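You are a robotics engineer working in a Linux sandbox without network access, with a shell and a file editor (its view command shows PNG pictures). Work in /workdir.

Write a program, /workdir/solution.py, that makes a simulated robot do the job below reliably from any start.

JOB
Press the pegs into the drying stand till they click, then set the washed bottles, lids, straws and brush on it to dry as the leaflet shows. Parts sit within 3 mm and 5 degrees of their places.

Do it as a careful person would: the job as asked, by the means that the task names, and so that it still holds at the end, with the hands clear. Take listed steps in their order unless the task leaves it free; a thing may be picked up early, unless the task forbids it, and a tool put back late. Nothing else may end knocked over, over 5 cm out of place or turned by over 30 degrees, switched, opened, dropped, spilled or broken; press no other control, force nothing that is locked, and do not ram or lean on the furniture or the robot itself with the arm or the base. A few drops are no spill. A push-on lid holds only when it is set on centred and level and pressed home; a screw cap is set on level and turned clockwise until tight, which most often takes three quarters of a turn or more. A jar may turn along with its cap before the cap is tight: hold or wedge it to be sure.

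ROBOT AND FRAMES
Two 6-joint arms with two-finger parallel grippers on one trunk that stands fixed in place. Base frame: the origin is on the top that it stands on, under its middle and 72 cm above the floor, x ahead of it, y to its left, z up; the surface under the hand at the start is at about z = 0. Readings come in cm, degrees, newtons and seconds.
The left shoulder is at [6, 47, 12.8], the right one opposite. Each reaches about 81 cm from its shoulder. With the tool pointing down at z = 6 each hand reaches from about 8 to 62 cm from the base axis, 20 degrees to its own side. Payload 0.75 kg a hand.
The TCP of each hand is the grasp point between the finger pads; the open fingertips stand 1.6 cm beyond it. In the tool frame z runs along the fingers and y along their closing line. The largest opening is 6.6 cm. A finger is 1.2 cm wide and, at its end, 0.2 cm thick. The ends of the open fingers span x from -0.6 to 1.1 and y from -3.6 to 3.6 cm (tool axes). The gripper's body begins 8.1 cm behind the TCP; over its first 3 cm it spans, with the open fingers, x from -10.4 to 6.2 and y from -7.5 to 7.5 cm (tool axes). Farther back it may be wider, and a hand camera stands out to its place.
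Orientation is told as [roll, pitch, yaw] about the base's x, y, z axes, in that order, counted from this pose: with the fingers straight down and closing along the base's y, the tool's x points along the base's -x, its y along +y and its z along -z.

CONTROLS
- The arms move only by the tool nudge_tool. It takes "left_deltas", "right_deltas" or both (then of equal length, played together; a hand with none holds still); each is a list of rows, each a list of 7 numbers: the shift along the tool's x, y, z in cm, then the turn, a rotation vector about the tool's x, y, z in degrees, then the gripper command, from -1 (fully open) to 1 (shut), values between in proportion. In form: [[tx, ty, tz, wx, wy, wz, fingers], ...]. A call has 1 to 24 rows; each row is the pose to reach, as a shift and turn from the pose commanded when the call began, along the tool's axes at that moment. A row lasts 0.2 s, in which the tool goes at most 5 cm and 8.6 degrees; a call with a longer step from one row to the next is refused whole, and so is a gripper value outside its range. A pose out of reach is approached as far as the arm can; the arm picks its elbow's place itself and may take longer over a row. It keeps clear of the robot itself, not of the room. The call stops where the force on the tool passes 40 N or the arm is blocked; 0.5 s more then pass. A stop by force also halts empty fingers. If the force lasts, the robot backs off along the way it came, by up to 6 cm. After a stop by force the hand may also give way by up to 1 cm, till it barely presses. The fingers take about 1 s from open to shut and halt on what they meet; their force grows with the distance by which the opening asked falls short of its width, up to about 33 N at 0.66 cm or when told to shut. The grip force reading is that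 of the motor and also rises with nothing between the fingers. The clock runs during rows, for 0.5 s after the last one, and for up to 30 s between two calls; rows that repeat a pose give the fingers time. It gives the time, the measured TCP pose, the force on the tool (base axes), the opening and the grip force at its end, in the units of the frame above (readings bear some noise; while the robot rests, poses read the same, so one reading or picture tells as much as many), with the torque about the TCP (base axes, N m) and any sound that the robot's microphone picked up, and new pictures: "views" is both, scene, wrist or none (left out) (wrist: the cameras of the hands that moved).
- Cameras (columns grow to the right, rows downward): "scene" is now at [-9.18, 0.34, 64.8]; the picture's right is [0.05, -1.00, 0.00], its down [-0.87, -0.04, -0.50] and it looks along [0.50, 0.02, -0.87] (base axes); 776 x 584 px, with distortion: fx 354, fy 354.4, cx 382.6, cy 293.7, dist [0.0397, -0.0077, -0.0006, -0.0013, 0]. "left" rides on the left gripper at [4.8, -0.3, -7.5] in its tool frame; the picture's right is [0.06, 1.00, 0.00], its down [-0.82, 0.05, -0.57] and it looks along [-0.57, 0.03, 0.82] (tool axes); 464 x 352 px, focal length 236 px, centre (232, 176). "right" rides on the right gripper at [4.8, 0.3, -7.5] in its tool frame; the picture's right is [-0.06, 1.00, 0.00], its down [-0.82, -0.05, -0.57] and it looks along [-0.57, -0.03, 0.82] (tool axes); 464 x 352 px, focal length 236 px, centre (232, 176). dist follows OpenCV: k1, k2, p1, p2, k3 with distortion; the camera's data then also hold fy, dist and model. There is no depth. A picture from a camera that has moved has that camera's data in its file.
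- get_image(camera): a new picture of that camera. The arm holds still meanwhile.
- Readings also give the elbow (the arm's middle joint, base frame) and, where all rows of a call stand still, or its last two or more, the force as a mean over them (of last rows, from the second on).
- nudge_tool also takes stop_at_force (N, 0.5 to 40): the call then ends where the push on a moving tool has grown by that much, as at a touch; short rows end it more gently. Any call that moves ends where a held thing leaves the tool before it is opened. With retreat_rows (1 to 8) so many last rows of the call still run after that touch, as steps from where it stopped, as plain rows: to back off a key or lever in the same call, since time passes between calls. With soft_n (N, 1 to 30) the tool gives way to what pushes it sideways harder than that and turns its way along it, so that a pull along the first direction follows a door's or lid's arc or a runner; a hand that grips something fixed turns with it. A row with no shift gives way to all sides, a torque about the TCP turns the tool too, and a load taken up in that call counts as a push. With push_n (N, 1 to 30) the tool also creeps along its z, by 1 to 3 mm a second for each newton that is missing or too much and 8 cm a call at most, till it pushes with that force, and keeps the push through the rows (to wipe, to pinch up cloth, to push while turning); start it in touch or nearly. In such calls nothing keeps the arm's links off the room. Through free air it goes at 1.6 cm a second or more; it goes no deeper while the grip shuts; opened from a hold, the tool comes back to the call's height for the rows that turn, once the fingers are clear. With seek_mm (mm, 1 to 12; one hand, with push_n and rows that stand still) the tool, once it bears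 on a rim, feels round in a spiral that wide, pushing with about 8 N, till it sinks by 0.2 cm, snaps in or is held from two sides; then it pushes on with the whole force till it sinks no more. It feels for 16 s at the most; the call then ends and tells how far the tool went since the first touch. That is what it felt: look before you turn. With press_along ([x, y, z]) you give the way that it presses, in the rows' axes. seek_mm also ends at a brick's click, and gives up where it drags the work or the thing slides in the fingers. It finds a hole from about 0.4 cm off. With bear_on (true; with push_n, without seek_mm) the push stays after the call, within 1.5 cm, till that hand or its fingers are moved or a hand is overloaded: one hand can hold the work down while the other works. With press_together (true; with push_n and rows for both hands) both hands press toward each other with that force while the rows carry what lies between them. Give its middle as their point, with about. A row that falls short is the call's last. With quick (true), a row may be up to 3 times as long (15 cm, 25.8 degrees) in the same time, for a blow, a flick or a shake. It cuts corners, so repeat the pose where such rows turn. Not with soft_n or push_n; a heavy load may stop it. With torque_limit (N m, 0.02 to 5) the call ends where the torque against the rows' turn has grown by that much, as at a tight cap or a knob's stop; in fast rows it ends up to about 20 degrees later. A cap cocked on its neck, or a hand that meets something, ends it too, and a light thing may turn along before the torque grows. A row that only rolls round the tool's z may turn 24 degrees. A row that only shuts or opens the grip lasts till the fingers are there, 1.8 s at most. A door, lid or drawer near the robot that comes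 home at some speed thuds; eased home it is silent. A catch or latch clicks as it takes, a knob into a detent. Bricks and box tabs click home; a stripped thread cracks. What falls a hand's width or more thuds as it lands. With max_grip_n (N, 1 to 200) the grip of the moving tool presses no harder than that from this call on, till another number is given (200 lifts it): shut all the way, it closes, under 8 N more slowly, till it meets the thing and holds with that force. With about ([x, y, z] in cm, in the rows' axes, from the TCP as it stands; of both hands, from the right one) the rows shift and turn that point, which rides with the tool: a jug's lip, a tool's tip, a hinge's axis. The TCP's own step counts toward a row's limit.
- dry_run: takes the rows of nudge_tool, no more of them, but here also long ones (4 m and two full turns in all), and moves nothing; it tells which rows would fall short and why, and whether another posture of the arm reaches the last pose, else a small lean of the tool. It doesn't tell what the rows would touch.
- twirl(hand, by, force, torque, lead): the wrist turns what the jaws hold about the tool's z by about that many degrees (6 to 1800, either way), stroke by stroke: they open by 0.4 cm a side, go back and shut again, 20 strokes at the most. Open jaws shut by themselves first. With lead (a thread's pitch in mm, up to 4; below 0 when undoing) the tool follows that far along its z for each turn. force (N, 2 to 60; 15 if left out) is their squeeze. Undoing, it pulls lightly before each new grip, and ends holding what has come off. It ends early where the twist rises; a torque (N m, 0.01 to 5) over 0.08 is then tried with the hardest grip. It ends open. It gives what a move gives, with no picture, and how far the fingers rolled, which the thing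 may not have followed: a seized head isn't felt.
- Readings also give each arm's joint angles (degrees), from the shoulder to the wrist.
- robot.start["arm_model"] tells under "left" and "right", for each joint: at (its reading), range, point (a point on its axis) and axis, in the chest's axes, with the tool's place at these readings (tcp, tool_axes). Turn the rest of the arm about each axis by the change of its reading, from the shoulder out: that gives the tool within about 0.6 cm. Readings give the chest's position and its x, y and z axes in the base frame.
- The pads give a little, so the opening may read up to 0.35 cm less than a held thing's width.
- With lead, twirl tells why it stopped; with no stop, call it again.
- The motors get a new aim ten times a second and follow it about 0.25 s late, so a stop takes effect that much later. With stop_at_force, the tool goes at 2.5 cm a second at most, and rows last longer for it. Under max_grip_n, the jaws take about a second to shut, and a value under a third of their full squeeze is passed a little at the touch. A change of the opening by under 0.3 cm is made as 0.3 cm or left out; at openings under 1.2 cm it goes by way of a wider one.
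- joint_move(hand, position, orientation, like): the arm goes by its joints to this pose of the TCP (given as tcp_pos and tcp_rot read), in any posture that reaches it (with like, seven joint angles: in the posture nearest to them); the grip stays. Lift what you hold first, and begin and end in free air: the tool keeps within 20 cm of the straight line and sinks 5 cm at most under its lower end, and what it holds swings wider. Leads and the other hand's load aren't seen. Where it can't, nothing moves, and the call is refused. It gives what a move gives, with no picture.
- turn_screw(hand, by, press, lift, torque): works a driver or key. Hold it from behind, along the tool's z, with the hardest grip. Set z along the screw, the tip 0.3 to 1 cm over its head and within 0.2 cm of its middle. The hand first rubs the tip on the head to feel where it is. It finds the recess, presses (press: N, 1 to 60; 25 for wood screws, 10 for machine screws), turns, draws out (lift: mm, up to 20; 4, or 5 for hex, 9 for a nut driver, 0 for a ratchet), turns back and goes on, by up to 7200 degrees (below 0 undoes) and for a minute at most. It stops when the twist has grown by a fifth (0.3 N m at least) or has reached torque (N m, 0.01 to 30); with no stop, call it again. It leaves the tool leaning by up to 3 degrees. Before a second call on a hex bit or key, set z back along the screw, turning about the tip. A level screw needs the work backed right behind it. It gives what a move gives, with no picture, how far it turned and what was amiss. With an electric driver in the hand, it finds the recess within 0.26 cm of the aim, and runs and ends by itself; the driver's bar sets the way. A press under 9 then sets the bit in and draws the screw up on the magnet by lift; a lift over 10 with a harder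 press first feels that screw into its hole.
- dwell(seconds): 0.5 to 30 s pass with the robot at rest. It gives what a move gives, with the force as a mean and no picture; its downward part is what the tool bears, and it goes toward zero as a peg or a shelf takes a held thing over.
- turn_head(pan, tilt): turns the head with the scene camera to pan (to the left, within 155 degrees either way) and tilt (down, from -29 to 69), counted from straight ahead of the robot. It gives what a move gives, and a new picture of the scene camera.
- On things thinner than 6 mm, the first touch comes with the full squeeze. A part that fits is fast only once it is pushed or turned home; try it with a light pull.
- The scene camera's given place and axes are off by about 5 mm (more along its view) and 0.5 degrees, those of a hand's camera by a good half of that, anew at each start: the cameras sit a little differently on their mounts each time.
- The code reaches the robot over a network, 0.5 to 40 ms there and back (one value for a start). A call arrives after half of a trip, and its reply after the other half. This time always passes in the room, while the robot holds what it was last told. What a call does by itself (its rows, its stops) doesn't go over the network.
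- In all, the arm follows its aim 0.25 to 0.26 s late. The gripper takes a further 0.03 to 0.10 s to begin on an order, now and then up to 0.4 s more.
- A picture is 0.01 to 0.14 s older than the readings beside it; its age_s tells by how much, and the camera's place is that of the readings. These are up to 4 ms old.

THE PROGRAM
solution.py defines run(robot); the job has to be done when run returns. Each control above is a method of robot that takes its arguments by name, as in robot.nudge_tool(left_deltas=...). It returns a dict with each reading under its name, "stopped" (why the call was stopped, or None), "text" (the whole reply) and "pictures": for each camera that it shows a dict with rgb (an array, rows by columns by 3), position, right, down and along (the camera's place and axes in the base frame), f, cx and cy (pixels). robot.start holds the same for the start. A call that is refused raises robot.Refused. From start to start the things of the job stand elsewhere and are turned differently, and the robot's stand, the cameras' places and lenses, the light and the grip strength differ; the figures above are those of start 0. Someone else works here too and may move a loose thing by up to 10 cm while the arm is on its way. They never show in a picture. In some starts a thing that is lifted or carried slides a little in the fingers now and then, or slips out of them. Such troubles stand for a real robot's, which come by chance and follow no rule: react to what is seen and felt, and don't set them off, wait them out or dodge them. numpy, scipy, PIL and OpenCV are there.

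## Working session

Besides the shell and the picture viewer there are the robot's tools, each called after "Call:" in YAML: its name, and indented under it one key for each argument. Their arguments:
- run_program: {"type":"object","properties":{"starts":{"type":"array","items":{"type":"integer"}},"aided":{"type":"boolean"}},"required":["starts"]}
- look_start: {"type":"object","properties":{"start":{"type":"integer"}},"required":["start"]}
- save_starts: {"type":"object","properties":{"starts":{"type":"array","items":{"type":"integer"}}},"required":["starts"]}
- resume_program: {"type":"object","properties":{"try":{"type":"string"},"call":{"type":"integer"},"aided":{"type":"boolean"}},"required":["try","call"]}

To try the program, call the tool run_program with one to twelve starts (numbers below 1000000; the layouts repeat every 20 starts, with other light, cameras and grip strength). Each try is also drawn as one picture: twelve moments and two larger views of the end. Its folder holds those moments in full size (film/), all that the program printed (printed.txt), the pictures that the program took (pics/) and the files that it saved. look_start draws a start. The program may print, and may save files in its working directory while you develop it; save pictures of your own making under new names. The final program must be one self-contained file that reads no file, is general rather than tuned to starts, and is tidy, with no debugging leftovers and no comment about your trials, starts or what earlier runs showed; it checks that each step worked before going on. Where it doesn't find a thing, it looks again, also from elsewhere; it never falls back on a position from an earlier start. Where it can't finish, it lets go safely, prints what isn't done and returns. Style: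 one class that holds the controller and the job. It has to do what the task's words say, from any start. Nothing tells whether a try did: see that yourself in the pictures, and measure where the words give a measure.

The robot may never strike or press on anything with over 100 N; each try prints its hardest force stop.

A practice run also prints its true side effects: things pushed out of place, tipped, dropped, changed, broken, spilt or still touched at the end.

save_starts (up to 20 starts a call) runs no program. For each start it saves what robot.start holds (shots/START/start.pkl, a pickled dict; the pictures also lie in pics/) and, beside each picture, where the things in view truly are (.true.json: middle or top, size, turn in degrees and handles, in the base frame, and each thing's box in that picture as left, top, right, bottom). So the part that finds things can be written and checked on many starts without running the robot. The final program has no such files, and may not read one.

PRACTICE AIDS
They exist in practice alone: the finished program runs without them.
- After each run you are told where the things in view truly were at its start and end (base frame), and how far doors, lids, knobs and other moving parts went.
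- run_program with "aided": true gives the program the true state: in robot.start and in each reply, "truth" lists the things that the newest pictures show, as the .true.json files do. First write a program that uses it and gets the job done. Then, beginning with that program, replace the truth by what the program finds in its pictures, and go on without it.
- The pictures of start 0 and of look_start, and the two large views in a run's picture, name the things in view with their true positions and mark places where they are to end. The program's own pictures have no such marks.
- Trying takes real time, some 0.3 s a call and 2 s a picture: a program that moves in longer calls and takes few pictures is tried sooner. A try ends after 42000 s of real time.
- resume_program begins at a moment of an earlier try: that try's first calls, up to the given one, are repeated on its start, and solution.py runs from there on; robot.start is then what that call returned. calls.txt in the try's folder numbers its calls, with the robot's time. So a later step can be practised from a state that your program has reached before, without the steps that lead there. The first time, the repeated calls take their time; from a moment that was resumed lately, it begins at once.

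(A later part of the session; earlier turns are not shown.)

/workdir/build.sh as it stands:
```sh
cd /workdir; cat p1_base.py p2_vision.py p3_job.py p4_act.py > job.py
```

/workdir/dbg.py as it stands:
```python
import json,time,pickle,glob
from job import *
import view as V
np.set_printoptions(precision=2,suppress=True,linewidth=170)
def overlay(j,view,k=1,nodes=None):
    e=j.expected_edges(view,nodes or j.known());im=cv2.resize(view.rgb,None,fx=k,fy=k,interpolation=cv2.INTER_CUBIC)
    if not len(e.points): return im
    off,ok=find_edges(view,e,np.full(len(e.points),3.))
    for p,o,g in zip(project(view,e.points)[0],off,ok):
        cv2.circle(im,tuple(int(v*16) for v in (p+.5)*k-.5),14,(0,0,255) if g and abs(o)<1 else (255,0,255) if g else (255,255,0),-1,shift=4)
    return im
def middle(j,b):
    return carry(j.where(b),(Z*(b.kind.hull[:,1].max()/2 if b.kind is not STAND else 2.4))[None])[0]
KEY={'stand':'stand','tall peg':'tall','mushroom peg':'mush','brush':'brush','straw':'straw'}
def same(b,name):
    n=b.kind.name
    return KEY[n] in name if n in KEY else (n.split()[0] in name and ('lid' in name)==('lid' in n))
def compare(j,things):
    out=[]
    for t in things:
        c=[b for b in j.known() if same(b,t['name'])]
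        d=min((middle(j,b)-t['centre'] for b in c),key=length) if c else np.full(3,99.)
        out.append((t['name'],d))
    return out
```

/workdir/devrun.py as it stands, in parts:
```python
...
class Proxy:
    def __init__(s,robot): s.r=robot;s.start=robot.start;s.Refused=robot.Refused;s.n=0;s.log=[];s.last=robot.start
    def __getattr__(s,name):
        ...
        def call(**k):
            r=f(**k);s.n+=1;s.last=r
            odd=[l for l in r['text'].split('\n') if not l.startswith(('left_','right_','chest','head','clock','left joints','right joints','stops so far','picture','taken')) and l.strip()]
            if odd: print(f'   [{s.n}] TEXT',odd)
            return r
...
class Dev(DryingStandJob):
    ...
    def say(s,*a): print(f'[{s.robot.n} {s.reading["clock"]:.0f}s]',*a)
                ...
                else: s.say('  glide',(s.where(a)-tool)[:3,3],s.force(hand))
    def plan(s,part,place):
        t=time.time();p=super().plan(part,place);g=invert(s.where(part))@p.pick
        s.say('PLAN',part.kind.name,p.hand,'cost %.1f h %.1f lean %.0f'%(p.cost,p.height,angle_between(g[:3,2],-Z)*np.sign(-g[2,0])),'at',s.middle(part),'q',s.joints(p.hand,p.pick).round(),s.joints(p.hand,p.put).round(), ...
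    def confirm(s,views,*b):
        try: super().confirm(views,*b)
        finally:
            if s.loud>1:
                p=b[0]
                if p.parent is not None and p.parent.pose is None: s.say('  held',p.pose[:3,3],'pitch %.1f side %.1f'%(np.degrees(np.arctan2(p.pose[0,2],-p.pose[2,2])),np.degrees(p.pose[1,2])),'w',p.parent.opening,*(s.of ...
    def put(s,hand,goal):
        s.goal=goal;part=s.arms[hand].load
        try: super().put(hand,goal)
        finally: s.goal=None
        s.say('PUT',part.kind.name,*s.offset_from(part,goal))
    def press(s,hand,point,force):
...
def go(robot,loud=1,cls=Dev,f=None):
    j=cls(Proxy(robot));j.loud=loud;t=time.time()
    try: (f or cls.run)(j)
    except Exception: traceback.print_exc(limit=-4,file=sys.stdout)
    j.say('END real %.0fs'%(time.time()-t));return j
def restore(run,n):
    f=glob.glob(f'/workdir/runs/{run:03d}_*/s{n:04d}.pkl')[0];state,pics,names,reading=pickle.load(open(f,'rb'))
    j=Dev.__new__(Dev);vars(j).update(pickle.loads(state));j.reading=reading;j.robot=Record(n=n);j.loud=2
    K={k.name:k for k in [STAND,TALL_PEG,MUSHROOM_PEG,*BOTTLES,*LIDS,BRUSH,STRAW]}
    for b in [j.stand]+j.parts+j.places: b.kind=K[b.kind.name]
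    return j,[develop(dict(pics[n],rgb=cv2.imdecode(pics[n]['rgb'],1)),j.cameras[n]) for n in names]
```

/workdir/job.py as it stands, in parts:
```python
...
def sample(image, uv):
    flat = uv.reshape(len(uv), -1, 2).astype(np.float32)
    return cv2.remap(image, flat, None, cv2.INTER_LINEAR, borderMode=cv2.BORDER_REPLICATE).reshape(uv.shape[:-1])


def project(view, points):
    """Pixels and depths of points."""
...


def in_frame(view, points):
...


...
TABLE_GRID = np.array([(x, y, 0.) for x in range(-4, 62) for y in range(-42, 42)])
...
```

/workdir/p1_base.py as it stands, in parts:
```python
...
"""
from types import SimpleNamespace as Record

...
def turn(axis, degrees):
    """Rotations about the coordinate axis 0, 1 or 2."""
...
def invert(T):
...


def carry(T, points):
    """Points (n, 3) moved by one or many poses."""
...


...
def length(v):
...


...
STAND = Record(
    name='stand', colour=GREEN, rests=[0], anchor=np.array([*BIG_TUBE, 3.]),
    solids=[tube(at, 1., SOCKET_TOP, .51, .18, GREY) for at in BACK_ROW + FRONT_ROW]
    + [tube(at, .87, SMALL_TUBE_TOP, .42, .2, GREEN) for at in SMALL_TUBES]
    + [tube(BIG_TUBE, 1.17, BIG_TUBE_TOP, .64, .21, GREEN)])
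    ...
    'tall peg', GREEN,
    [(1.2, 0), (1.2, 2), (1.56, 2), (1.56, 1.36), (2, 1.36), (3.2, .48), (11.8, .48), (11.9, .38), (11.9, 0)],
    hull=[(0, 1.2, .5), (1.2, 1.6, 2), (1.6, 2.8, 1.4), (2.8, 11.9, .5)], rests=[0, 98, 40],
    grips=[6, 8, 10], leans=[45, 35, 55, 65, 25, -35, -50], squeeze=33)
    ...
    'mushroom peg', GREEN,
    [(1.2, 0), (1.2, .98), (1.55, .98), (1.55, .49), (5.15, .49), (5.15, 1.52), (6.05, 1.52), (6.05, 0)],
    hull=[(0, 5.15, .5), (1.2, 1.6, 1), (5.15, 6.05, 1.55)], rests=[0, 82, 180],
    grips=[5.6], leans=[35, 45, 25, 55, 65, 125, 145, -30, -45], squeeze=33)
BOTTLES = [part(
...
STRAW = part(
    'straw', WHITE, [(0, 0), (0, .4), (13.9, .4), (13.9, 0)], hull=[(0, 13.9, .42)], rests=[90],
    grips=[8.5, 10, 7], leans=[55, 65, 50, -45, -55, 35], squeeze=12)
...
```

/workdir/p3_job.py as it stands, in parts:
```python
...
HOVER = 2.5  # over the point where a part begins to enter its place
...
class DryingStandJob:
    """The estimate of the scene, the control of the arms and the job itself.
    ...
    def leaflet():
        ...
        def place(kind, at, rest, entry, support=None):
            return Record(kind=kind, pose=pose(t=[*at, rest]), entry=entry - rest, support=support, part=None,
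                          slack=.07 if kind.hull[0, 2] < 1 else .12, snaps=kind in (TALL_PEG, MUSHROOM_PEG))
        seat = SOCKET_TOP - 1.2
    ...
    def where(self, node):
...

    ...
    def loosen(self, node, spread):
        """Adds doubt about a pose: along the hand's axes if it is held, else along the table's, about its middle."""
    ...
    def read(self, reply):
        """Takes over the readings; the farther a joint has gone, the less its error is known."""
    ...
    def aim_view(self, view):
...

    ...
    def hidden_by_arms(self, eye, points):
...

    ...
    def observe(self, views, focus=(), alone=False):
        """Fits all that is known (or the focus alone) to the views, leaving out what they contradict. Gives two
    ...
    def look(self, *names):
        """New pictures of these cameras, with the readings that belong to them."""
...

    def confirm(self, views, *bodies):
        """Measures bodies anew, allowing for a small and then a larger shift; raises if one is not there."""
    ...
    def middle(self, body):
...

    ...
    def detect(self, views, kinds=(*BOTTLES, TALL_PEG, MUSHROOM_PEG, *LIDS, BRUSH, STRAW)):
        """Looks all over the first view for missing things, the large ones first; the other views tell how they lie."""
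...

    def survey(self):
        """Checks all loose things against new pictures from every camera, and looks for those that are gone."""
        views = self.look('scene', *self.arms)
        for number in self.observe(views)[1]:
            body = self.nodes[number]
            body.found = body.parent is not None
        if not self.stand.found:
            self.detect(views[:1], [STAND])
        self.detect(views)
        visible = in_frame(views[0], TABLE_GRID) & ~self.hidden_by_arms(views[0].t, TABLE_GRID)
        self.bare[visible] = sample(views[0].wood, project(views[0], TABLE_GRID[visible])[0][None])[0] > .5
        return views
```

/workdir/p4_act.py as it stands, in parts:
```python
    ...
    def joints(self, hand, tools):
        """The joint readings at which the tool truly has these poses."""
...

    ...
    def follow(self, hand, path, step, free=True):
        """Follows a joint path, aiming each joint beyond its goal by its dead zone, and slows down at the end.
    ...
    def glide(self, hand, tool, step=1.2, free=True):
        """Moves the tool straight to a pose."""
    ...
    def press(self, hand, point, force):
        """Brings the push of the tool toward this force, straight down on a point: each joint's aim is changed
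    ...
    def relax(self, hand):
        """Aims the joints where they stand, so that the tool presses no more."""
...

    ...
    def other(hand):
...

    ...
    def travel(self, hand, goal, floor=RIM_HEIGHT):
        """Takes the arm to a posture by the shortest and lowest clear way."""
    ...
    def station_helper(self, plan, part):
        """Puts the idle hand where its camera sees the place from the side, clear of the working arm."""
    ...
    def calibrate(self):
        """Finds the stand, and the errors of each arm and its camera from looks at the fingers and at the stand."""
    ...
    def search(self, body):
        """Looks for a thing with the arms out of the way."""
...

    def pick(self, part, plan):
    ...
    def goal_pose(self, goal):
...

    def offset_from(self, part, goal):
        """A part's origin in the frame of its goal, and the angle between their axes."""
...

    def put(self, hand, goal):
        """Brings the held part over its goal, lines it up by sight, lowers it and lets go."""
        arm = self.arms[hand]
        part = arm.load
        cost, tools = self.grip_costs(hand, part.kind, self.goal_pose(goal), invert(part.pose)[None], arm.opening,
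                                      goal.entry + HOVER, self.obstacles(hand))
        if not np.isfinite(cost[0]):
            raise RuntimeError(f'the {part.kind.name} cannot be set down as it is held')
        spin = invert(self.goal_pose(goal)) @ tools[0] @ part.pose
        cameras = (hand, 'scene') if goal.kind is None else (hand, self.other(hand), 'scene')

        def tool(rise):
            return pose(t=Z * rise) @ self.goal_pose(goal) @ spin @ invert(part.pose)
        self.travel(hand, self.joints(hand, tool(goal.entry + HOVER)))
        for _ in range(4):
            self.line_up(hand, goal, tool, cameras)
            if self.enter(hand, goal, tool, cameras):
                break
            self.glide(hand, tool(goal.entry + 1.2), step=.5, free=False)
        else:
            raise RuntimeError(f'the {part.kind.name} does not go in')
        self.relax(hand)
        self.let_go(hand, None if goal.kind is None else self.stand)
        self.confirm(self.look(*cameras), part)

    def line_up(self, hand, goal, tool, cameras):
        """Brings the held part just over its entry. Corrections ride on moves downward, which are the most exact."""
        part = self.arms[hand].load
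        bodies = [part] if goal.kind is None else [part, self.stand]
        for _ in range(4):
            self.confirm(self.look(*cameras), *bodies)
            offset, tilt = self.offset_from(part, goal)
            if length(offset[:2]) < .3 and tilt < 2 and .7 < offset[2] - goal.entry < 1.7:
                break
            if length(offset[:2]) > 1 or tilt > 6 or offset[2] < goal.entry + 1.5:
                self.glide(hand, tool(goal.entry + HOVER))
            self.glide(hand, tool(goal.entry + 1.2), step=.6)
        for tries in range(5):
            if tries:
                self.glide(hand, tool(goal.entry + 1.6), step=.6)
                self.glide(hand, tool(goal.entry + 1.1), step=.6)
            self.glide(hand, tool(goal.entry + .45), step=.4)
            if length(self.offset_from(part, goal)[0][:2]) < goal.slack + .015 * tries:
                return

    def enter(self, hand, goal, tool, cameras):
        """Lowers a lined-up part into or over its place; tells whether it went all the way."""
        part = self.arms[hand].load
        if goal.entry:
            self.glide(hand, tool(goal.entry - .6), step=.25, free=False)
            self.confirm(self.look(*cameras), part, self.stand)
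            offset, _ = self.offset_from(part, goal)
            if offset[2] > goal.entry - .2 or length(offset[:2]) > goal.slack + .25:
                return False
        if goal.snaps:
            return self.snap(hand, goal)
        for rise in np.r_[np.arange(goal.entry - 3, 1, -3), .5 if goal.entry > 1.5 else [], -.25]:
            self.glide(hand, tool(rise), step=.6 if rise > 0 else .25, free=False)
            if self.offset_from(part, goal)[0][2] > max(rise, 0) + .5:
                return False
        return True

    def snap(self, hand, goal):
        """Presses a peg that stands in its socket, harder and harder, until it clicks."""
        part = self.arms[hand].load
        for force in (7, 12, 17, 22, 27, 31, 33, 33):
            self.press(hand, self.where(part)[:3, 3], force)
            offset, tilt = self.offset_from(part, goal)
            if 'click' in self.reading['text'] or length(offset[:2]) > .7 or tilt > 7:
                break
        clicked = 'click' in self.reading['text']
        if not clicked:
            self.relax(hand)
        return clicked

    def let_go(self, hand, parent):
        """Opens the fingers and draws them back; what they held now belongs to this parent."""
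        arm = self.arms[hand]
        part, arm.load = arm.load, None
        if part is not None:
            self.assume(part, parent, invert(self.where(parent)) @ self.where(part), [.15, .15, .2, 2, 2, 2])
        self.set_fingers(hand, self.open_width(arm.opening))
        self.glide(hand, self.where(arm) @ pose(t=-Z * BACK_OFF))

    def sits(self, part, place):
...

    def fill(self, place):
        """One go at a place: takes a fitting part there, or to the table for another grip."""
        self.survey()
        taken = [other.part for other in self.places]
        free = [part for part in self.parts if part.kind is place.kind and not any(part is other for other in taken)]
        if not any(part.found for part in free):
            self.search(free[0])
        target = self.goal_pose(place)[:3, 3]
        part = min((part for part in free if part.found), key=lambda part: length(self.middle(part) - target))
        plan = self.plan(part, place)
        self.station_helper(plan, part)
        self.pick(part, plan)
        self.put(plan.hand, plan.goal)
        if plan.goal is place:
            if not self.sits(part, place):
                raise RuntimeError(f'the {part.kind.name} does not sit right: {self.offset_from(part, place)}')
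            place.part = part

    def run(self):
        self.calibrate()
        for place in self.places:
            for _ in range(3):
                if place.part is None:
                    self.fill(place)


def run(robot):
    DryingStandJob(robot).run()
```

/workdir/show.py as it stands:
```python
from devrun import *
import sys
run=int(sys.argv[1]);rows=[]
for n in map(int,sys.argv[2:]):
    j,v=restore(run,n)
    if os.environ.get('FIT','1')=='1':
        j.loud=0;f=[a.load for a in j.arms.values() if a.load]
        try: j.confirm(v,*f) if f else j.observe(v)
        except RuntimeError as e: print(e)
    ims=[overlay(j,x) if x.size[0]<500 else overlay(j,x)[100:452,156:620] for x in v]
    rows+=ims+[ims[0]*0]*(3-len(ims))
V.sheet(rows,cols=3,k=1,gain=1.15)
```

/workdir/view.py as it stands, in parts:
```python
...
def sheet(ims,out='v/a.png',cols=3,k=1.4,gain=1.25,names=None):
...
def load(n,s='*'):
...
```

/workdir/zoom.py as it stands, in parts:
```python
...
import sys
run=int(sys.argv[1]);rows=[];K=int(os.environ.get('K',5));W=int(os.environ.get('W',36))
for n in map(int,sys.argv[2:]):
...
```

View /workdir/v/a.png

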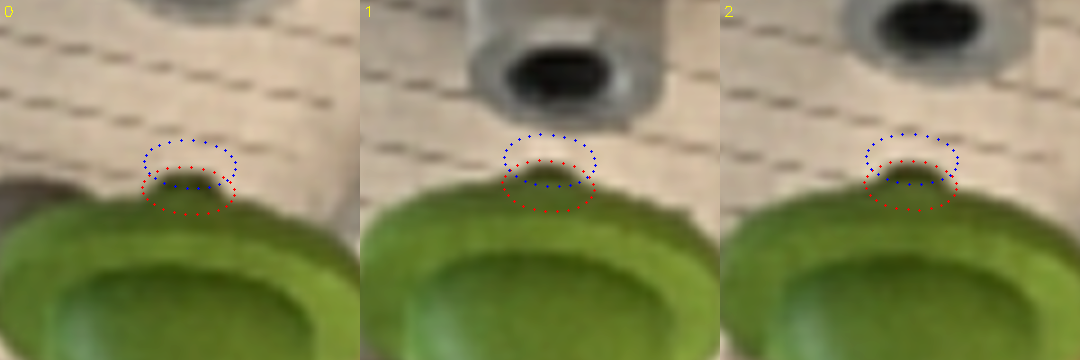

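```bash
cd /workdir
python3 - <<'E'
p=open('p1_base.py').read()
p=p.replace("(11.8, .48), (11.9, .38), (11.9, 0)]","(11.9, .48), (12, .38), (12, 0)]").replace("(2.8, 11.9, .5)]","(2.8, 12, .5)]")
p=p.replace("(5.15, .49), (5.15, 1.52), (6.05, 1.52), (6.05, 0)]","(5.22, .49), (5.22, 1.53), (6.15, 1.53), (6.15, 0)]").replace("hull=[(0, 5.15, .5), (1.2, 1.6, 1), (5.15, 6.05, 1.55)]","hull=[(0, 5.2, .5), (1.2, 1.6, 1), (5.2, 6.2, 1.55)]").replace("grips=[5.6]","grips=[5.7]")
open('p1_base.py','w').write(p)
p=open('p3_job.py').read()
p=p.replace("slack=.07 if kind.hull[0, 2] < 1 else .12,","slack=.09 if kind is STRAW else .13,")
a=p.index("    def survey(")
p=p[:a]+'''    def survey(self):
        """Checks all things against new pictures from every camera, and looks for those that are gone."""
        views = self.look('scene', *self.arms)
        if self.stand.found:
            self.loosen(self.stand, [.1, .1, 0, 0, 0, .3])
        wrong = self.observe(views)[1]
        if self.stand.number in wrong or not self.stand.found:
            self.stand.found = False
            self.detect(views[:1], [STAND])
            wrong = self.observe(views)[1]
        for body in (self.nodes[number] for number in wrong):
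            if body.parent is None:
                body.found = False
            elif self.stand.found or body.parent is not self.stand:
                with suppress(RuntimeError):
                    self.confirm(views, body)
        for place in self.places:
            if place.part is not None and not place.part.found:
                place.part = None
        self.detect(views)
        visible = in_frame(views[0], TABLE_GRID) & ~self.hidden_by_arms(views[0].t, TABLE_GRID)
        self.bare[visible] = sample(views[0].wood, project(views[0], TABLE_GRID[visible])[0][None])[0] > .5
'''
open('p3_job.py','w').write(p)
p=open('p1_base.py').read()
p=p.replace("from types import","from contextlib import suppress\nfrom types import")
open('p1_base.py','w').write(p)
p=open('p4_act.py').read()
a=p.index("        self.travel(hand, self.joints(hand, tool(goal.entry + HOVER)))");b=p.index("    def line_up(")
p=p[:a]+'''        self.travel(hand, self.joints(hand, tool(goal.entry + HOVER)))
        for _ in range(4):
            self.line_up(hand, goal, tool, cameras)
            if self.enter(hand, goal, tool, cameras):
                break
            self.glide(hand, tool(goal.entry + 1.2), step=.5, free=False)
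        else:
            raise RuntimeError(f'the {part.kind.name} does not go in')
        if goal.snaps:
            part.fast = self.snap(hand, self.where(part)[:3, 3], 1.9)
        self.relax(hand)
        self.let_go(hand, None if goal.kind is None else self.stand)
        self.confirm(self.look(*cameras), *([part] if goal.kind is None else [part, self.stand]))

'''+p[b:]
a=p.index("    def enter(");b=p.index("    def let_go(")
p=p[:a]+'''    def enter(self, hand, goal, tool, cameras):
        """Lowers a lined-up part into or over its place; tells whether it went as far as it goes without force."""
        part = self.arms[hand].load
        if goal.entry:
            self.glide(hand, tool(goal.entry - (.35 if goal.snaps else .8)), step=.25, free=False)
            self.confirm(self.look(*cameras), part, self.stand)
            offset, _ = self.offset_from(part, goal)
            if offset[2] > goal.entry - (-.1 if goal.snaps else .35) or length(offset[:2]) > .38:
                return False
        if not goal.snaps:
            for rise in np.r_[np.arange(goal.entry - 3, 1, -3), .6 if goal.entry > 2 else [], -.25]:
                self.glide(hand, tool(rise), step=.6 if rise > 0 else .25, free=False)
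                if self.offset_from(part, goal)[0][2] > max(rise, 0) + .5:
                    return False
        return True

    def snap(self, hand, point, travel):
        """Presses down at a point, harder and harder, and tells whether a peg clicked before the tool slid off."""
        arm = self.arms[hand]
        point = carry(invert(self.where(arm)), point[None])
        start = carry(self.where(arm), point)[0]
        for force in (9, 16, 22, 27, 30, 32, 33):
            self.press(hand, carry(self.where(arm), point)[0], force)
            if 'snap' in self.reading['text'] or 'click' in self.reading['text']:
                return True
            gone = carry(self.where(arm), point)[0] - start
            if length(gone[:2]) > .8 or -gone[2] > travel:
                break
        return False

'''+p[b:]
a=p.index("    def fill(")
p=p[:a]+'''    def fill(self, place):
        """One go at a place: takes a fitting part there, or to the table for another grip."""
        self.survey()
        taken = [other.part for other in self.places]
        free = [part for part in self.parts if part.kind is place.kind and not any(part is other for other in taken)]
        if not any(part.found for part in free):
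            self.search(free[0])
        target = self.goal_pose(place)[:3, 3]
        part = min((part for part in free if part.found), key=lambda part: length(self.middle(part) - target))
        plan = self.plan(part, place)
        self.station_helper(plan, part)
        self.pick(part, plan)
        self.put(plan.hand, plan.goal)
        if plan.goal is place:
            if not self.sits(part, place):
                raise RuntimeError(f'the {part.kind.name} does not sit right: {self.offset_from(part, place)}')
            place.part = part

    def run(self):
        self.calibrate()
        for place in self.places:
            for _ in range(3):
                if place.part is None:
                    self.fill(place)


def run(robot):
    DryingStandJob(robot).run()
'''
open('p4_act.py','w').write(p)
p=open('devrun.py').read()
p=p.replace("    def plan(s,",'''    def follow(s,hand,path,step,free=True):
        a=s.arms[hand];q0=a.angles.copy()
        super().follow(hand,path,step,free)
        if free: pickle.dump((hand,q0,path[-1],a.aim,a.angles,a.way,a.load and a.load.kind.name,a.bias),open('follow.pkl','ab'))
    def plan(s,''')
open('devrun.py','w').write(p)
E
sh build.sh; cat > solution.py <<'E'
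import sys; sys.path.insert(0,'/workdir')
import devrun
def f(j):
    j.calibrate()
    for p in j.places[:6]: j.fill(p)
def run(robot): devrun.go(robot,2,f=f)
E
sed -i 's/    j=cls(Proxy(robot));j.loud=loud;t=time.time()/    real=sys.stdout;sys.stdout=open("log.txt","w",1);j=cls(Proxy(robot));j.loud=loud;t=time.time()/; s/    j.say(.END real %.0fs.%(time.time()-t));return j/    j.say("END real %.0fs"%(time.time()-t));sys.stdout=real;print("".join(open("log.txt").readlines()[-2:]));return j/' devrun.py; tail -14 devrun.py | head -6
```

```text
        super().calibrate()
        for h,a in s.arms.items(): s.say(h,a.offset,np.degrees(np.sqrt(np.diag(s.covariance)[a.slot])))
        s.say('missing',[b.kind.name for b in s.parts if not b.found])
def go(robot,loud=1,cls=Dev,f=None):
    real=sys.stdout;sys.stdout=open("log.txt","w",1);j=cls(Proxy(robot));j.loud=loud;t=time.time()
    try: (f or cls.run)(j)
```

Call:
run_program:
  starts: [0,5,9,14]

```text
start 0: the program ran to its end; ended at 439 s after 213 calls; force stops 0; side effects: none; picture: runs/015_start0/film.png
truly, at the start (base frame, cm): drying stand base middle [24.2, 2.9, 2.4], turned -98.0 degrees; teal open bottle middle [39.7, 25.5, 7.4], turned -1.0 degrees; teal bottle lid middle [32.0, 33.9, 2.1], turned -1.0 degrees; thick straw middle [20.2, 34.0, 1.8], turned -1.0 degrees; orange open bottle middle [40.0, 41.9, 7.4], turned -1.0 degrees; orange bottle lid middle [31.9, 25.7, 2.1], turned -1.0 degrees; thick straw middle [23.4, 34.0, 1.8], turned -1.0 degrees; red open bottle middle [39.8, 33.7, 7.4], turned -1.0 degrees; red bottle lid middle [32.2, 42.1, 2.1], turned -1.0 degrees; thick straw middle [26.6, 33.9, 1.8], turned -1.0 degrees; small brush middle [21.5, -31.6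, 2.5], turned 86.0 degrees; tall peg middle [38.2, -25.1, 6.6], turned -3.0 degrees; mushroom peg middle [29.7, -24.7, 3.7], turned -3.0 degrees; tall peg middle [37.8, -32.6, 6.6], turned -3.0 degrees; mushroom peg middle [29.3, -32.1, 3.7], turned -3.0 degrees; tall peg middle [37.4, -40.1, 6.6], turned -3.0 degrees
truly, at the end (base frame, cm): drying stand base middle [24.1, 2.9, 2.4], turned -99.0 degrees; teal open bottle middle [39.7, 25.5, 7.4], turned -1.0 degrees; teal bottle lid middle [32.0, 33.9, 2.1], turned -1.0 degrees; thick straw middle [20.2, 34.0, 1.8], turned -1.0 degrees; orange open bottle middle [40.0, 41.9, 7.4], turned -1.0 degrees; thick straw middle [23.4, 34.0, 1.8], turned -1.0 degrees; red open bottle middle [39.8, 33.7, 7.4], turned -1.0 degrees; red bottle lid middle [32.2, 42.1, 2.1], turned -1.0 degrees; thick straw middle [26.6, 33.9, 1.8], turned -1.0 degrees; small brush middle [21.5, -31.6, 2.5], turned 73.0 degrees; tall peg middle [29.9, 12.9, 7.1], turned 68.0 degrees; mushroom peg middle [21.4, 14.2, 4.2], turned 101.0 degrees; tall peg middle [28.6, 4.6, 7.1], turned 68.0 degrees; mushroom peg middle [20.2, 5.9, 4.1], turned 90.0 degrees; tall peg middle [27.4, -3.7, 7.1], turned 63.0 degrees; mushroom peg middle [19.0, -2.4, 4.1], turned 102.0 degrees
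[213 439s] PUT mushroom peg [ 0.05  0.   -0.08] 1.3278042702037758
[213 439s] END real 472s

start 5: the program ran to its end; ended at 149 s after 62 calls; force stops 0; side effects: none; picture: runs/015_start5/film.png
truly, at the start (base frame, cm): drying stand base middle [26.2, -0.1, 2.4], turned -86.0 degrees; teal open bottle middle [39.0, 25.4, 7.4], turned -4.0 degrees; teal bottle lid middle [31.9, 34.1, 2.1], turned -4.0 degrees; thick straw middle [20.0, 35.1, 1.8], turned -4.0 degrees; orange open bottle middle [40.3, 41.7, 7.4], turned -4.0 degrees; orange bottle lid middle [31.2, 26.0, 2.1], turned -4.0 degrees; thick straw middle [23.2, 34.8, 1.8], turned -4.0 degrees; red open bottle middle [39.6, 33.6, 7.4], turned -4.0 degrees; red bottle lid middle [32.5, 42.3, 2.1], turned -4.0 degrees; thick straw middle [26.4, 34.6, 1.8], turned -4.0 degrees; small brush middle [21.5, -37.7, 2.5], turned 98.0 degrees; tall peg middle [36.5, -27.9, 6.6], turned 9.0 degrees; mushroom peg middle [28.1, -29.2, 3.7], turned 9.0 degrees; tall peg middle [37.6, -35.3, 6.6], turned 9.0 degrees; mushroom peg middle [29.2, -36.7, 3.7], turned 9.0 degrees; tall peg middle [38.8, -42.7, 6.6], turned 9.0 degrees
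truly, at the end (base frame, cm): drying stand base middle [26.2, -0.1, 2.4], turned -86.0 degrees; teal open bottle middle [39.0, 25.4, 7.4], turned -4.0 degrees; teal bottle lid middle [31.9, 34.1, 2.1], turned -4.0 degrees; thick straw middle [20.0, 35.1, 1.8], turned -4.0 degrees; orange open bottle middle [40.3, 41.7, 7.4], turned -4.0 degrees; orange bottle lid middle [31.2, 26.0, 2.1], turned -4.0 degrees; thick straw middle [23.2, 34.8, 1.8], turned -4.0 degrees; red open bottle middle [39.6, 33.6, 7.4], turned -4.0 degrees; red bottle lid middle [32.5, 42.3, 2.1], turned -4.0 degrees; thick straw middle [26.4, 34.6, 1.8], turned -4.0 degrees; small brush middle [21.5, -37.7, 2.5], turned 96.0 degrees; tall peg middle [29.8, 10.6, 7.3], turned 173.0 degrees; mushroom peg middle [28.1, -29.2, 3.7], turned 9.0 degrees; tall peg middle [37.6, -35.3, 6.6], turned 9.0 degrees; mushroom peg middle [29.2, -36.7, 3.7], turned 9.0 degrees; tall peg middle [38.8, -42.7, 6.6], turned 9.0 degrees
RuntimeError: the tall peg does not sit right: (array([-0.11, -0.  ,  0.27]), np.float64(4.781740479623072))
[62 149s] END real 154s

start 9: the program ran to its end; ended at 434 s after 210 calls; force stops 0; side effects: none; picture: runs/015_start9/film.png
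truly, at the start (base frame, cm): drying stand base middle [26.5, -0.7, 2.4], turned -90.0 degrees; teal open bottle middle [39.6, 23.3, 7.4], turned 0.0 degrees; teal bottle lid middle [31.8, 31.5, 2.1], turned 0.0 degrees; thick straw middle [19.9, 31.5, 1.8], turned 0.0 degrees; orange open bottle middle [39.6, 39.7, 7.4], turned 0.0 degrees; orange bottle lid middle [31.8, 23.3, 2.1], turned 0.0 degrees; thick straw middle [23.1, 31.5, 1.8], turned 0.0 degrees; red open bottle middle [39.6, 31.5, 7.4], turned 0.0 degrees; red bottle lid middle [31.8, 39.7, 2.1], turned 0.0 degrees; thick straw middle [26.3, 31.5, 1.8], turned 0.0 degrees; small brush middle [22.3, -33.1, 2.5], turned 82.0 degrees; tall peg middle [39.4, -27.7, 6.6], turned -7.0 degrees; mushroom peg middle [31.0, -26.7, 3.7], turned -7.0 degrees; tall peg middle [38.5, -35.1, 6.6], turned -7.0 degrees; mushroom peg middle [30.1, -34.1, 3.7], turned -7.0 degrees; tall peg middle [37.6, -42.6, 6.6], turned -7.0 degrees
truly, at the end (base frame, cm): drying stand base middle [26.5, -0.7, 2.4], turned -90.0 degrees; teal open bottle middle [39.6, 23.3, 7.4], turned 0.0 degrees; teal bottle lid middle [31.8, 31.5, 2.1], turned 0.0 degrees; thick straw middle [19.9, 31.5, 1.8], turned 0.0 degrees; orange open bottle middle [39.6, 39.7, 7.4], turned 0.0 degrees; orange bottle lid middle [31.8, 23.3, 2.1], turned 0.0 degrees; thick straw middle [23.1, 31.5, 1.8], turned 0.0 degrees; red open bottle middle [39.6, 31.5, 7.4], turned 0.0 degrees; red bottle lid middle [31.8, 39.7, 2.1], turned 0.0 degrees; thick straw middle [26.3, 31.5, 1.8], turned 0.0 degrees; small brush middle [22.1, -33.1, 2.5], turned 72.0 degrees; tall peg middle [30.8, 10.1, 7.1], turned 149.0 degrees; mushroom peg middle [22.2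, 10.1, 4.1], turned -102.0 degrees; tall peg middle [30.8, 1.6, 7.1], turned -177.0 degrees; mushroom peg middle [22.1, 1.7, 4.2], turned -124.0 degrees; tall peg middle [30.8, -6.7, 7.0], turned 30.0 degrees
[210 434s] PUT mushroom peg [ 0.07  0.02 -0.07] 2.7026883198454312
[210 434s] END real 473s

start 14: the program ran to its end; ended at 147 s after 62 calls; force stops 0; side effects: none; picture: runs/015_start14/film.png
truly, at the start (base frame, cm): drying stand base middle [24.7, 1.4, 2.4], turned -92.0 degrees; teal open bottle middle [39.2, 25.6, 7.4], turned -1.0 degrees; teal bottle lid middle [31.5, 33.9, 2.1], turned -1.0 degrees; thick straw middle [19.6, 34.1, 1.8], turned -1.0 degrees; orange open bottle middle [39.4, 42.0, 7.4], turned -1.0 degrees; orange bottle lid middle [31.4, 25.7, 2.1], turned -1.0 degrees; thick straw middle [22.8, 34.1, 1.8], turned -1.0 degrees; red open bottle middle [39.3, 33.8, 7.4], turned -1.0 degrees; red bottle lid middle [31.6, 42.1, 2.1], turned -1.0 degrees; thick straw middle [26.0, 34.0, 1.8], turned -1.0 degrees; small brush middle [20.3, -36.1, 2.5], turned 108.0 degrees; tall peg middle [33.4, -23.9, 6.6], turned 19.0 degrees; mushroom peg middle [25.3, -26.6, 3.7], turned 19.0 degrees; tall peg middle [35.8, -31.0, 6.6], turned 19.0 degrees; mushroom peg middle [27.7, -33.7, 3.7], turned 19.0 degrees; tall peg middle [38.2, -38.1, 6.6], turned 19.0 degrees
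truly, at the end (base frame, cm): drying stand base middle [24.7, 1.4, 2.4], turned -92.0 degrees; teal open bottle middle [39.2, 25.6, 7.4], turned -1.0 degrees; teal bottle lid middle [31.5, 33.9, 2.1], turned -1.0 degrees; thick straw middle [19.6, 34.1, 1.8], turned -1.0 degrees; orange open bottle middle [39.4, 42.0, 7.4], turned -1.0 degrees; orange bottle lid middle [31.4, 25.7, 2.1], turned -1.0 degrees; thick straw middle [22.8, 34.1, 1.8], turned -1.0 degrees; red open bottle middle [39.3, 33.8, 7.4], turned -1.0 degrees; red bottle lid middle [31.6, 42.1, 2.1], turned -1.0 degrees; thick straw middle [26.0, 34.0, 1.8], turned -1.0 degrees; small brush middle [20.3, -36.1, 2.5], turned 106.0 degrees; tall peg middle [29.1, 11.8, 7.4], turned 88.0 degrees; mushroom peg middle [25.3, -26.6, 3.7], turned 19.0 degrees; tall peg middle [35.8, -31.0, 6.6], turned 19.0 degrees; mushroom peg middle [27.7, -33.7, 3.7], turned 19.0 degrees; tall peg middle [38.2, -38.1, 6.6], turned 19.0 degrees
RuntimeError: the tall peg does not sit right: (array([-0.06,  0.07,  0.33]), np.float64(3.327697661820039))
[62 147s] END real 149s
```

```bash
cd /workdir; for s in 5 14; do grep -v "  obs" runs/015_start$s/log.txt | head -34 | tail -24| cut -c1-150; done; grep -E "press|snap|PUT|PLAN|wrong \[\(" runs/015_start0/log.txt | cut -c1-130 | head -50
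```

```text
[48 128s]   held [ 4.42 -0.08  4.53] pitch -44.8 side 0.8 w 0.83 [ 0.11 -0.02  3.56] 0.6418063040040641
[49 130s]   glide [ 0.05 -0.04 -0.12] off [0.08 0.09 2.28] 0.5 [1.1 2.4 2.6]
[50 131s]   held [ 4.43 -0.09  4.54] pitch -45.0 side 0.9 w 0.83 [0.09 0.07 2.26] 0.6772889903229729
[51 133s]   glide [ 0.04 -0.11 -0.2 ] off [0.12 0.02 1.45] 0.1 [-1.3 -0.5  2.4]
[52 135s]   glide [-0.02 -0.08  0.04] off [ 0.07 -0.02  0.89] 0.1 [-1.1 -3.9  3.2]
[53 136s]   held [ 4.33 -0.12  4.64] pitch -43.5 side 1.3 w 0.83 [-0.1 -0.   0.9] 1.7162710707566557
[54 137s]   press 9 [0.05 0.   0.48] 1.3 [ 4.8  6.  11.5] [0.0, -0.02, 0.15]
[55 139s]   press 16 [0.13 0.16 0.37] 1.3 [ 0.2 -1.9 13.3] [0.05, 0.12, 0.1]
[56 140s]   press 22 [0.23 0.2  0.2 ] 1.4 [ 3.9  6.1 21.9] [0.0, 0.0, 0.12]
[57 142s]   press 27 [ 0.32  0.24 -0.38] 1.2 [-0.2  3.2 21.2] [0.07, 0.08, 0.06]
[58 143s]   press 30 [ 0.49  0.25 -1.05] 1.1 [ 1.3  5.4 27.1] [0.18, -0.1, 0.15]
[61 148s]   glide [-0.   -0.05  0.18] [ 5.9  8.3 -0.3]
[62 149s] PUT tall peg [-0.11 -0.    0.27] 4.781740479623072
Traceback (most recent call last):
  File "/workdir/devrun.py", line 66, in go
    try: (f or cls.run)(j)
         ~~~~~~~~~~~~~~^^^
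  File "solution.py", line 5, in f
    for p in j.places[:6]: j.fill(p)
                           ~~~~~~^^^
  File "/workdir/job.py", line 1444, in fill
    raise RuntimeError(f'the {part.kind.name} does not sit right: {self.offset_from(part, place)}')
RuntimeError: the tall peg does not sit right: (array([-0.11, -0.  ,  0.27]), np.float64(4.781740479623072))
[62 149s] END real 154s
[48 127s]   glide [ 0.    0.03 -0.  ] off [-0.01 -0.03  2.4 ] 0.3 [0.2 1.6 1.6]
[49 127s]   held [ 4.55 -0.01  4.38] pitch -46.3 side -0.1 w 0.85 [-0.   -0.05  2.38] 0.2747294838741524
[50 129s]   glide [-0.01 -0.02  0.09] off [ 0.03 -0.03  1.74] 0.3 [-0.2  0.5  2. ]
[51 131s]   glide [-0.02  0.02  0.2 ] off [-0.01 -0.03  1.05] 0.1 [-0.4  0.4  4.8]
[52 132s]   held [ 4.28 -0.    4.64] pitch -42.4 side -0.2 w 0.85 [-0.23  0.29  1.07] 4.005290099811929
[53 134s]   press 9 [-0.21  0.26  0.8 ] 4.1 [ 0.6 -1.1  6.1] [0.1, -0.1, 0.07]
[54 135s]   press 16 [-0.01  0.14  0.35] 3.7 [ 0.5  1.3 16. ] [0.09, -0.06, 0.05]
[55 137s]   press 22 [0.02 0.1  0.3 ] 3.5 [ 0.9 -1.3 20.6] [0.1, -0.07, 0.11]
[56 138s]   press 27 [ 0.22 -0.2  -0.47] 2.6 [ 2.2  8.1 23.3] [0.22, 0.11, 0.01]
[57 140s]   press 30 [ 0.21 -0.28 -0.63] 2.4 [ 1.4 -3.6 25.8] [0.15, -0.12, -0.01]
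[58 141s]   press 32 [ 0.26 -0.42 -0.91] 2.0 [ 2.   9.4 30.2] [0.15, -0.09, -0.08]
[61 146s]   glide [-0.05 -0.19 -0.23] [ 2.3  6.8 -3. ]
[62 147s] PUT tall peg [-0.06  0.07  0.33] 3.327697661820039
Traceback (most recent call last):
  File "/workdir/devrun.py", line 66, in go
    try: (f or cls.run)(j)
         ~~~~~~~~~~~~~~^^^
  File "solution.py", line 5, in f
    for p in j.places[:6]: j.fill(p)
                           ~~~~~~^^^
  File "/workdir/job.py", line 1444, in fill
    raise RuntimeError(f'the {part.kind.name} does not sit right: {self.offset_from(part, place)}')
RuntimeError: the tall peg does not sit right: (array([-0.06,  0.07,  0.33]), np.float64(3.327697661820039))
[62 147s] END real 149s
[30 88s] PLAN tall peg right cost 1.9 h 6.0 lean 45 at [ 38.72 -25.32   6.34] q [ 54.  18. 111. -46.  70. 121.] [ 76.  44.  64. -4
[51 131s]   press 9 [-0.11  0.11  0.72] 0.8 [ 1.3 -2.8  6.7] [-0.13, -0.12, -0.03]
[52 132s]   press 16 [ 0.05 -0.01  0.38] 0.3 [ 2.1  4.8 16. ] [0.19, 0.0, 0.02]
[53 134s]   press 22 [ 0.09 -0.05  0.26] 0.2 [-0.4 -0.4 20.6] [-0.14, -0.11, 0.0]
[54 135s]   press 27 [ 0.21 -0.13 -0.02] 0.3 [-0.5 -2.2 25.7] [0.1, -0.11, 0.03]
   [55] TEXT ['heard: snap']
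[55 137s]   press 30 [ 0.26 -0.17 -0.13] 0.5 [ 3.2  7.2 28.6] [0.03, 0.02, -0.05]
[59 143s] PUT tall peg [-0.09  0.1   0.04] 4.081831430181095
[60 144s] PLAN tall peg right cost 1.9 h 6.0 lean 45 at [ 38.32 -32.87   6.35] q [ 45.  16. 114. -42.  75. 128.] [ 79.  37.  77. -
[84 197s]   press 9 [0.01 0.09 0.75] 1.0 [1.2 3.4 8.1] [-0.02, -0.03, -0.11]
[85 198s]   press 16 [0.1  0.01 0.42] 0.6 [-0.1 -3.  13.4] [0.18, -0.01, 0.1]
[86 200s]   press 22 [ 0.25 -0.15  0.15] 0.1 [ 1.2  0.5 21.8] [0.21, -0.04, 0.2]
[87 201s]   press 27 [ 0.3  -0.18  0.04] 0.2 [ 0.5  2.8 27.6] [-0.02, -0.17, -0.02]
[88 203s]   press 30 [ 0.28 -0.18  0.  ] 0.2 [ 1.4  3.4 27.5] [-0.09, -0.09, -0.05]
   [89] TEXT ['heard: snap']
[89 204s]   press 32 [ 0.28 -0.21 -0.09] 0.3 [ 2.9  3.6 29.8] [-0.09, 0.02, -0.07]
[93 210s] PUT tall peg [0.   0.07 0.04] 4.2605788068586445
[94 211s] PLAN tall peg right cost 2.0 h 6.0 lean 45 at [ 37.94 -40.41   6.37] q [ 35.  13. 119. -40.  75. 132.] [ 79.  26.  96. -
[116 255s]   press 9 [0.09 0.05 0.73] 0.4 [ 0.8 -1.2  7.9] [0.13, -0.1, 0.04]
[117 256s]   press 16 [ 0.27 -0.02  0.4 ] 0.7 [ 0.6  3.2 15.5] [0.08, -0.11, 0.06]
   [118] TEXT ['heard: snap']
[118 258s]   press 22 [ 0.34 -0.08 -0.03] 0.9 [ 2.1  3.5 19.4] [-0.04, 0.03, -0.08]
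[122 264s] PUT tall peg [0.   0.08 0.01] 3.2799247512832297
[123 266s] PLAN mushroom peg right cost 1.5 h 5.7 lean 35 at [ 30.21 -24.88   3.55] q [ 60.  11. 116. -31.  73. 128.] [ 80.  41.  
[145 307s]   press 9 [-0.08 -0.04  0.7 ] 0.8 [ 1.1 -0.7  6.9] [0.05, -0.11, 0.0]
[146 308s]   press 16 [ 0.05 -0.04  0.32] 0.7 [ 0.3 -0.6 15.2] [0.27, 0.06, 0.09]
   [147] TEXT ['heard: snap']
[147 310s]   press 22 [ 0.2  -0.14  0.01] 0.4 [-0.1  5.6 20.5] [0.01, -0.12, -0.02]
[151 315s] PUT mushroom peg [-0.07 -0.01  0.02] 3.6621563622352014
[152 317s] PLAN mushroom peg right cost 1.6 h 5.7 lean 35 at [ 29.8  -32.41   3.53] q [ 51.   5. 125. -28.  74. 135.] [ 84.  31.  
[175 366s]   press 9 [ 0.02 -0.02  0.71] 0.5 [-0.2 -0.9  7.7] [0.05, 0.0, 0.06]
[176 368s]   press 16 [ 0.11 -0.07  0.4 ] 0.8 [ 1.8  4.2 13.3] [0.38, -0.16, 0.09]
[177 370s]   press 22 [ 0.08 -0.12  0.28] 1.0 [ 1.7 -0.4 20. ] [0.33, -0.15, 0.12]
   [178] TEXT ['heard: snap']
[178 371s]   press 27 [ 0.14 -0.13 -0.14] 1.0 [ 0.9  8.3 30.9] [-0.18, 0.1, -0.12]
[182 376s] PUT mushroom peg [ 0.05 -0.04 -0.07] 1.1618696513874243
[183 378s] PLAN mushroom peg right cost 1.8 h 5.7 lean 35 at [ 29.42 -39.96   3.5 ] q [ 37.   2. 129. -25.  75. 140.] [ 86.  21. 1
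[207 431s]   press 9 [ 0.09 -0.01  0.69] 0.6 [1.2 5.6 8.3] [0.04, -0.07, -0.08]
[208 433s]   press 16 [ 0.16 -0.13  0.41] 0.7 [ 1.6  1.7 12.8] [-0.07, -0.17, -0.1]
   [209] TEXT ['heard: snap']
[209 434s]   press 22 [ 0.2  -0.15 -0.09] 0.8 [ 2.1  6.  16.2] [0.06, -0.16, -0.06]
[213 439s] PUT mushroom peg [ 0.05  0.   -0.08] 1.3278042702037758
```

```bash
cd /workdir && cat > t13.py <<'E'
from devrun import *
import devrun,sys
rows=[];K=4;W=45
for n in (49,52,62):
    j,v=restore('015_start14',n);j.loud=0
    f=[b for b in j.parts if b.kind is TALL_PEG and b.parent is not None]
    j.confirm(v,*f,j.stand);x=v[1];j.aim_view(x);T=j.where(f[0]);print(j.offset_from(f[0],j.places[0]),T[:3,2],j.arms['right'].offset)
    c=project(x,T[:3,3][None]+Z*3)[0][0].astype(int)
    im=overlay(j,x,K)
    for p in project(x,carry(j.goal_pose(j.places[0]),np.outer(np.arange(0,12,.3),Z)))[0]: cv2.circle(im,tuple(int(u) for u in (p+.5)*K-.5),1,(255,0,0),-1)
    rows.append(im[(c[1]-W-15)*K:(c[1]+W+15)*K,(c[0]-W)*K:(c[0]+W)*K])
V.sheet(rows,cols=3,k=1,gain=1.15)
E
sed -i "s|f=glob.glob(f'/workdir/runs/{run:03d}_\*/s{n:04d}.pkl')\[0\]|f=glob.glob(f'/workdir/runs/{run}/s{n:04d}.pkl')[0]|" devrun.py; sed -i 's/run=int(sys.argv\[1\])/run=sys.argv[1]/' show.py zoom.py; python3 t13.py
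```

```text
(array([-0.  , -0.05,  2.38]), np.float64(0.2747294838741434)) [0. 0. 1.] [-0.29  0.33 -0.3   0.43  0.54  3.7 ]
(array([-0.23,  0.29,  1.07]), np.float64(4.005290099811926)) [-0.06 -0.03  1.  ] [-0.28  0.34 -0.3   0.37  0.52  3.69]
(array([-0.06,  0.07,  0.33]), np.float64(3.3276976618200345)) [-0.04 -0.04  1.  ] [-0.23  0.27 -0.26  0.37  0.66  3.69]
```

View /workdir/v/a.png

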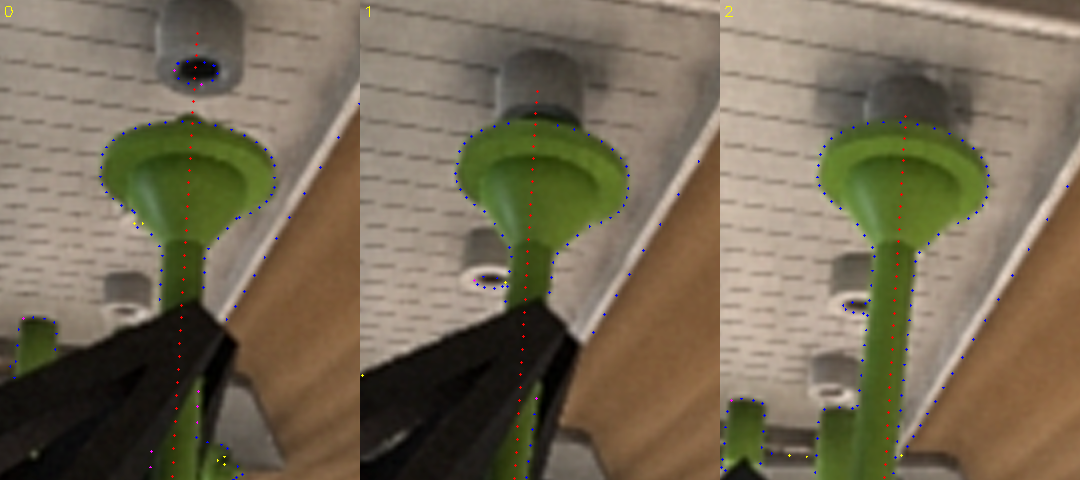

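```bash
cd /workdir && python3 - <<'E'
p=open('devrun.py').read()
p=p.replace("            r=f(**k);s.n+=1;s.last=r\n","            r=f(**k);s.n+=1;s.last=r\n            if r.get('truth'): s.truth=r['truth']\n")
p=p.replace("s.log=[];s.last=robot.start","s.truth=robot.start.get('truth');s.last=robot.start")
p=p.replace("""        s.say('PUT',part.kind.name,*s.offset_from(part,goal))""","""        o,t=s.offset_from(part,goal);s.say('PUT',part.kind.name,o,'%.1f'%t,s.true(part))
    def true(s,part):
        T=[t for t in getattr(s.robot,'truth',None) or [] if same(part,t['name'])]
        if not T: return ''
        t=min(T,key=lambda t:length(middle(s,part)-t['centre']));st=[x for x in s.robot.truth if 'stand base' in x['name']]
        rel=(np.array(t['centre'])-st[0]['centre']+2.4*Z)@turn(2,st[0]['yaw']) if st else ''
        return f"TRUE {t['centre']} rel {rel} tilt {t['tilt']} {t['foot_top_z']}\"""")
p=p.replace("""*(s.offset_from(p,s.goal) if getattr(s,'goal',None) else ()))""","""*((s.offset_from(p,s.goal)[0],'%.1f'%s.offset_from(p,s.goal)[1],s.true(p)) if getattr(s,'goal',None) else ()))""")
open('devrun.py','w').write(p)
E
cat > solution.py <<'E'
import sys; sys.path.insert(0,'/workdir')
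import devrun
from devrun import *
class D(Dev):
    def press(s,hand,point,force):
        super().press(hand,point,force);r=s.reading
        s.confirm(s.look(hand,s.other(hand)),s.arms[hand].load,s.stand);s.reading=dict(s.reading,text=s.reading['text']+r['text'])
    def snap(s,hand,point,travel):
        ok=super().snap(hand,point,3)
        for f in (25,25,10): s.press(hand,s.where(s.arms[hand].load)[:3,3],f)
        return ok
def f(j):
    j.calibrate()
    TALL_PEG.grips=[4.9]
    for p in j.places[:1]+j.places[3:4]:
        try: j.fill(p)
        except RuntimeError as e: print(e)
def run(robot): devrun.go(robot,2,cls=D,f=f)
E
```

```text
(no output)
```

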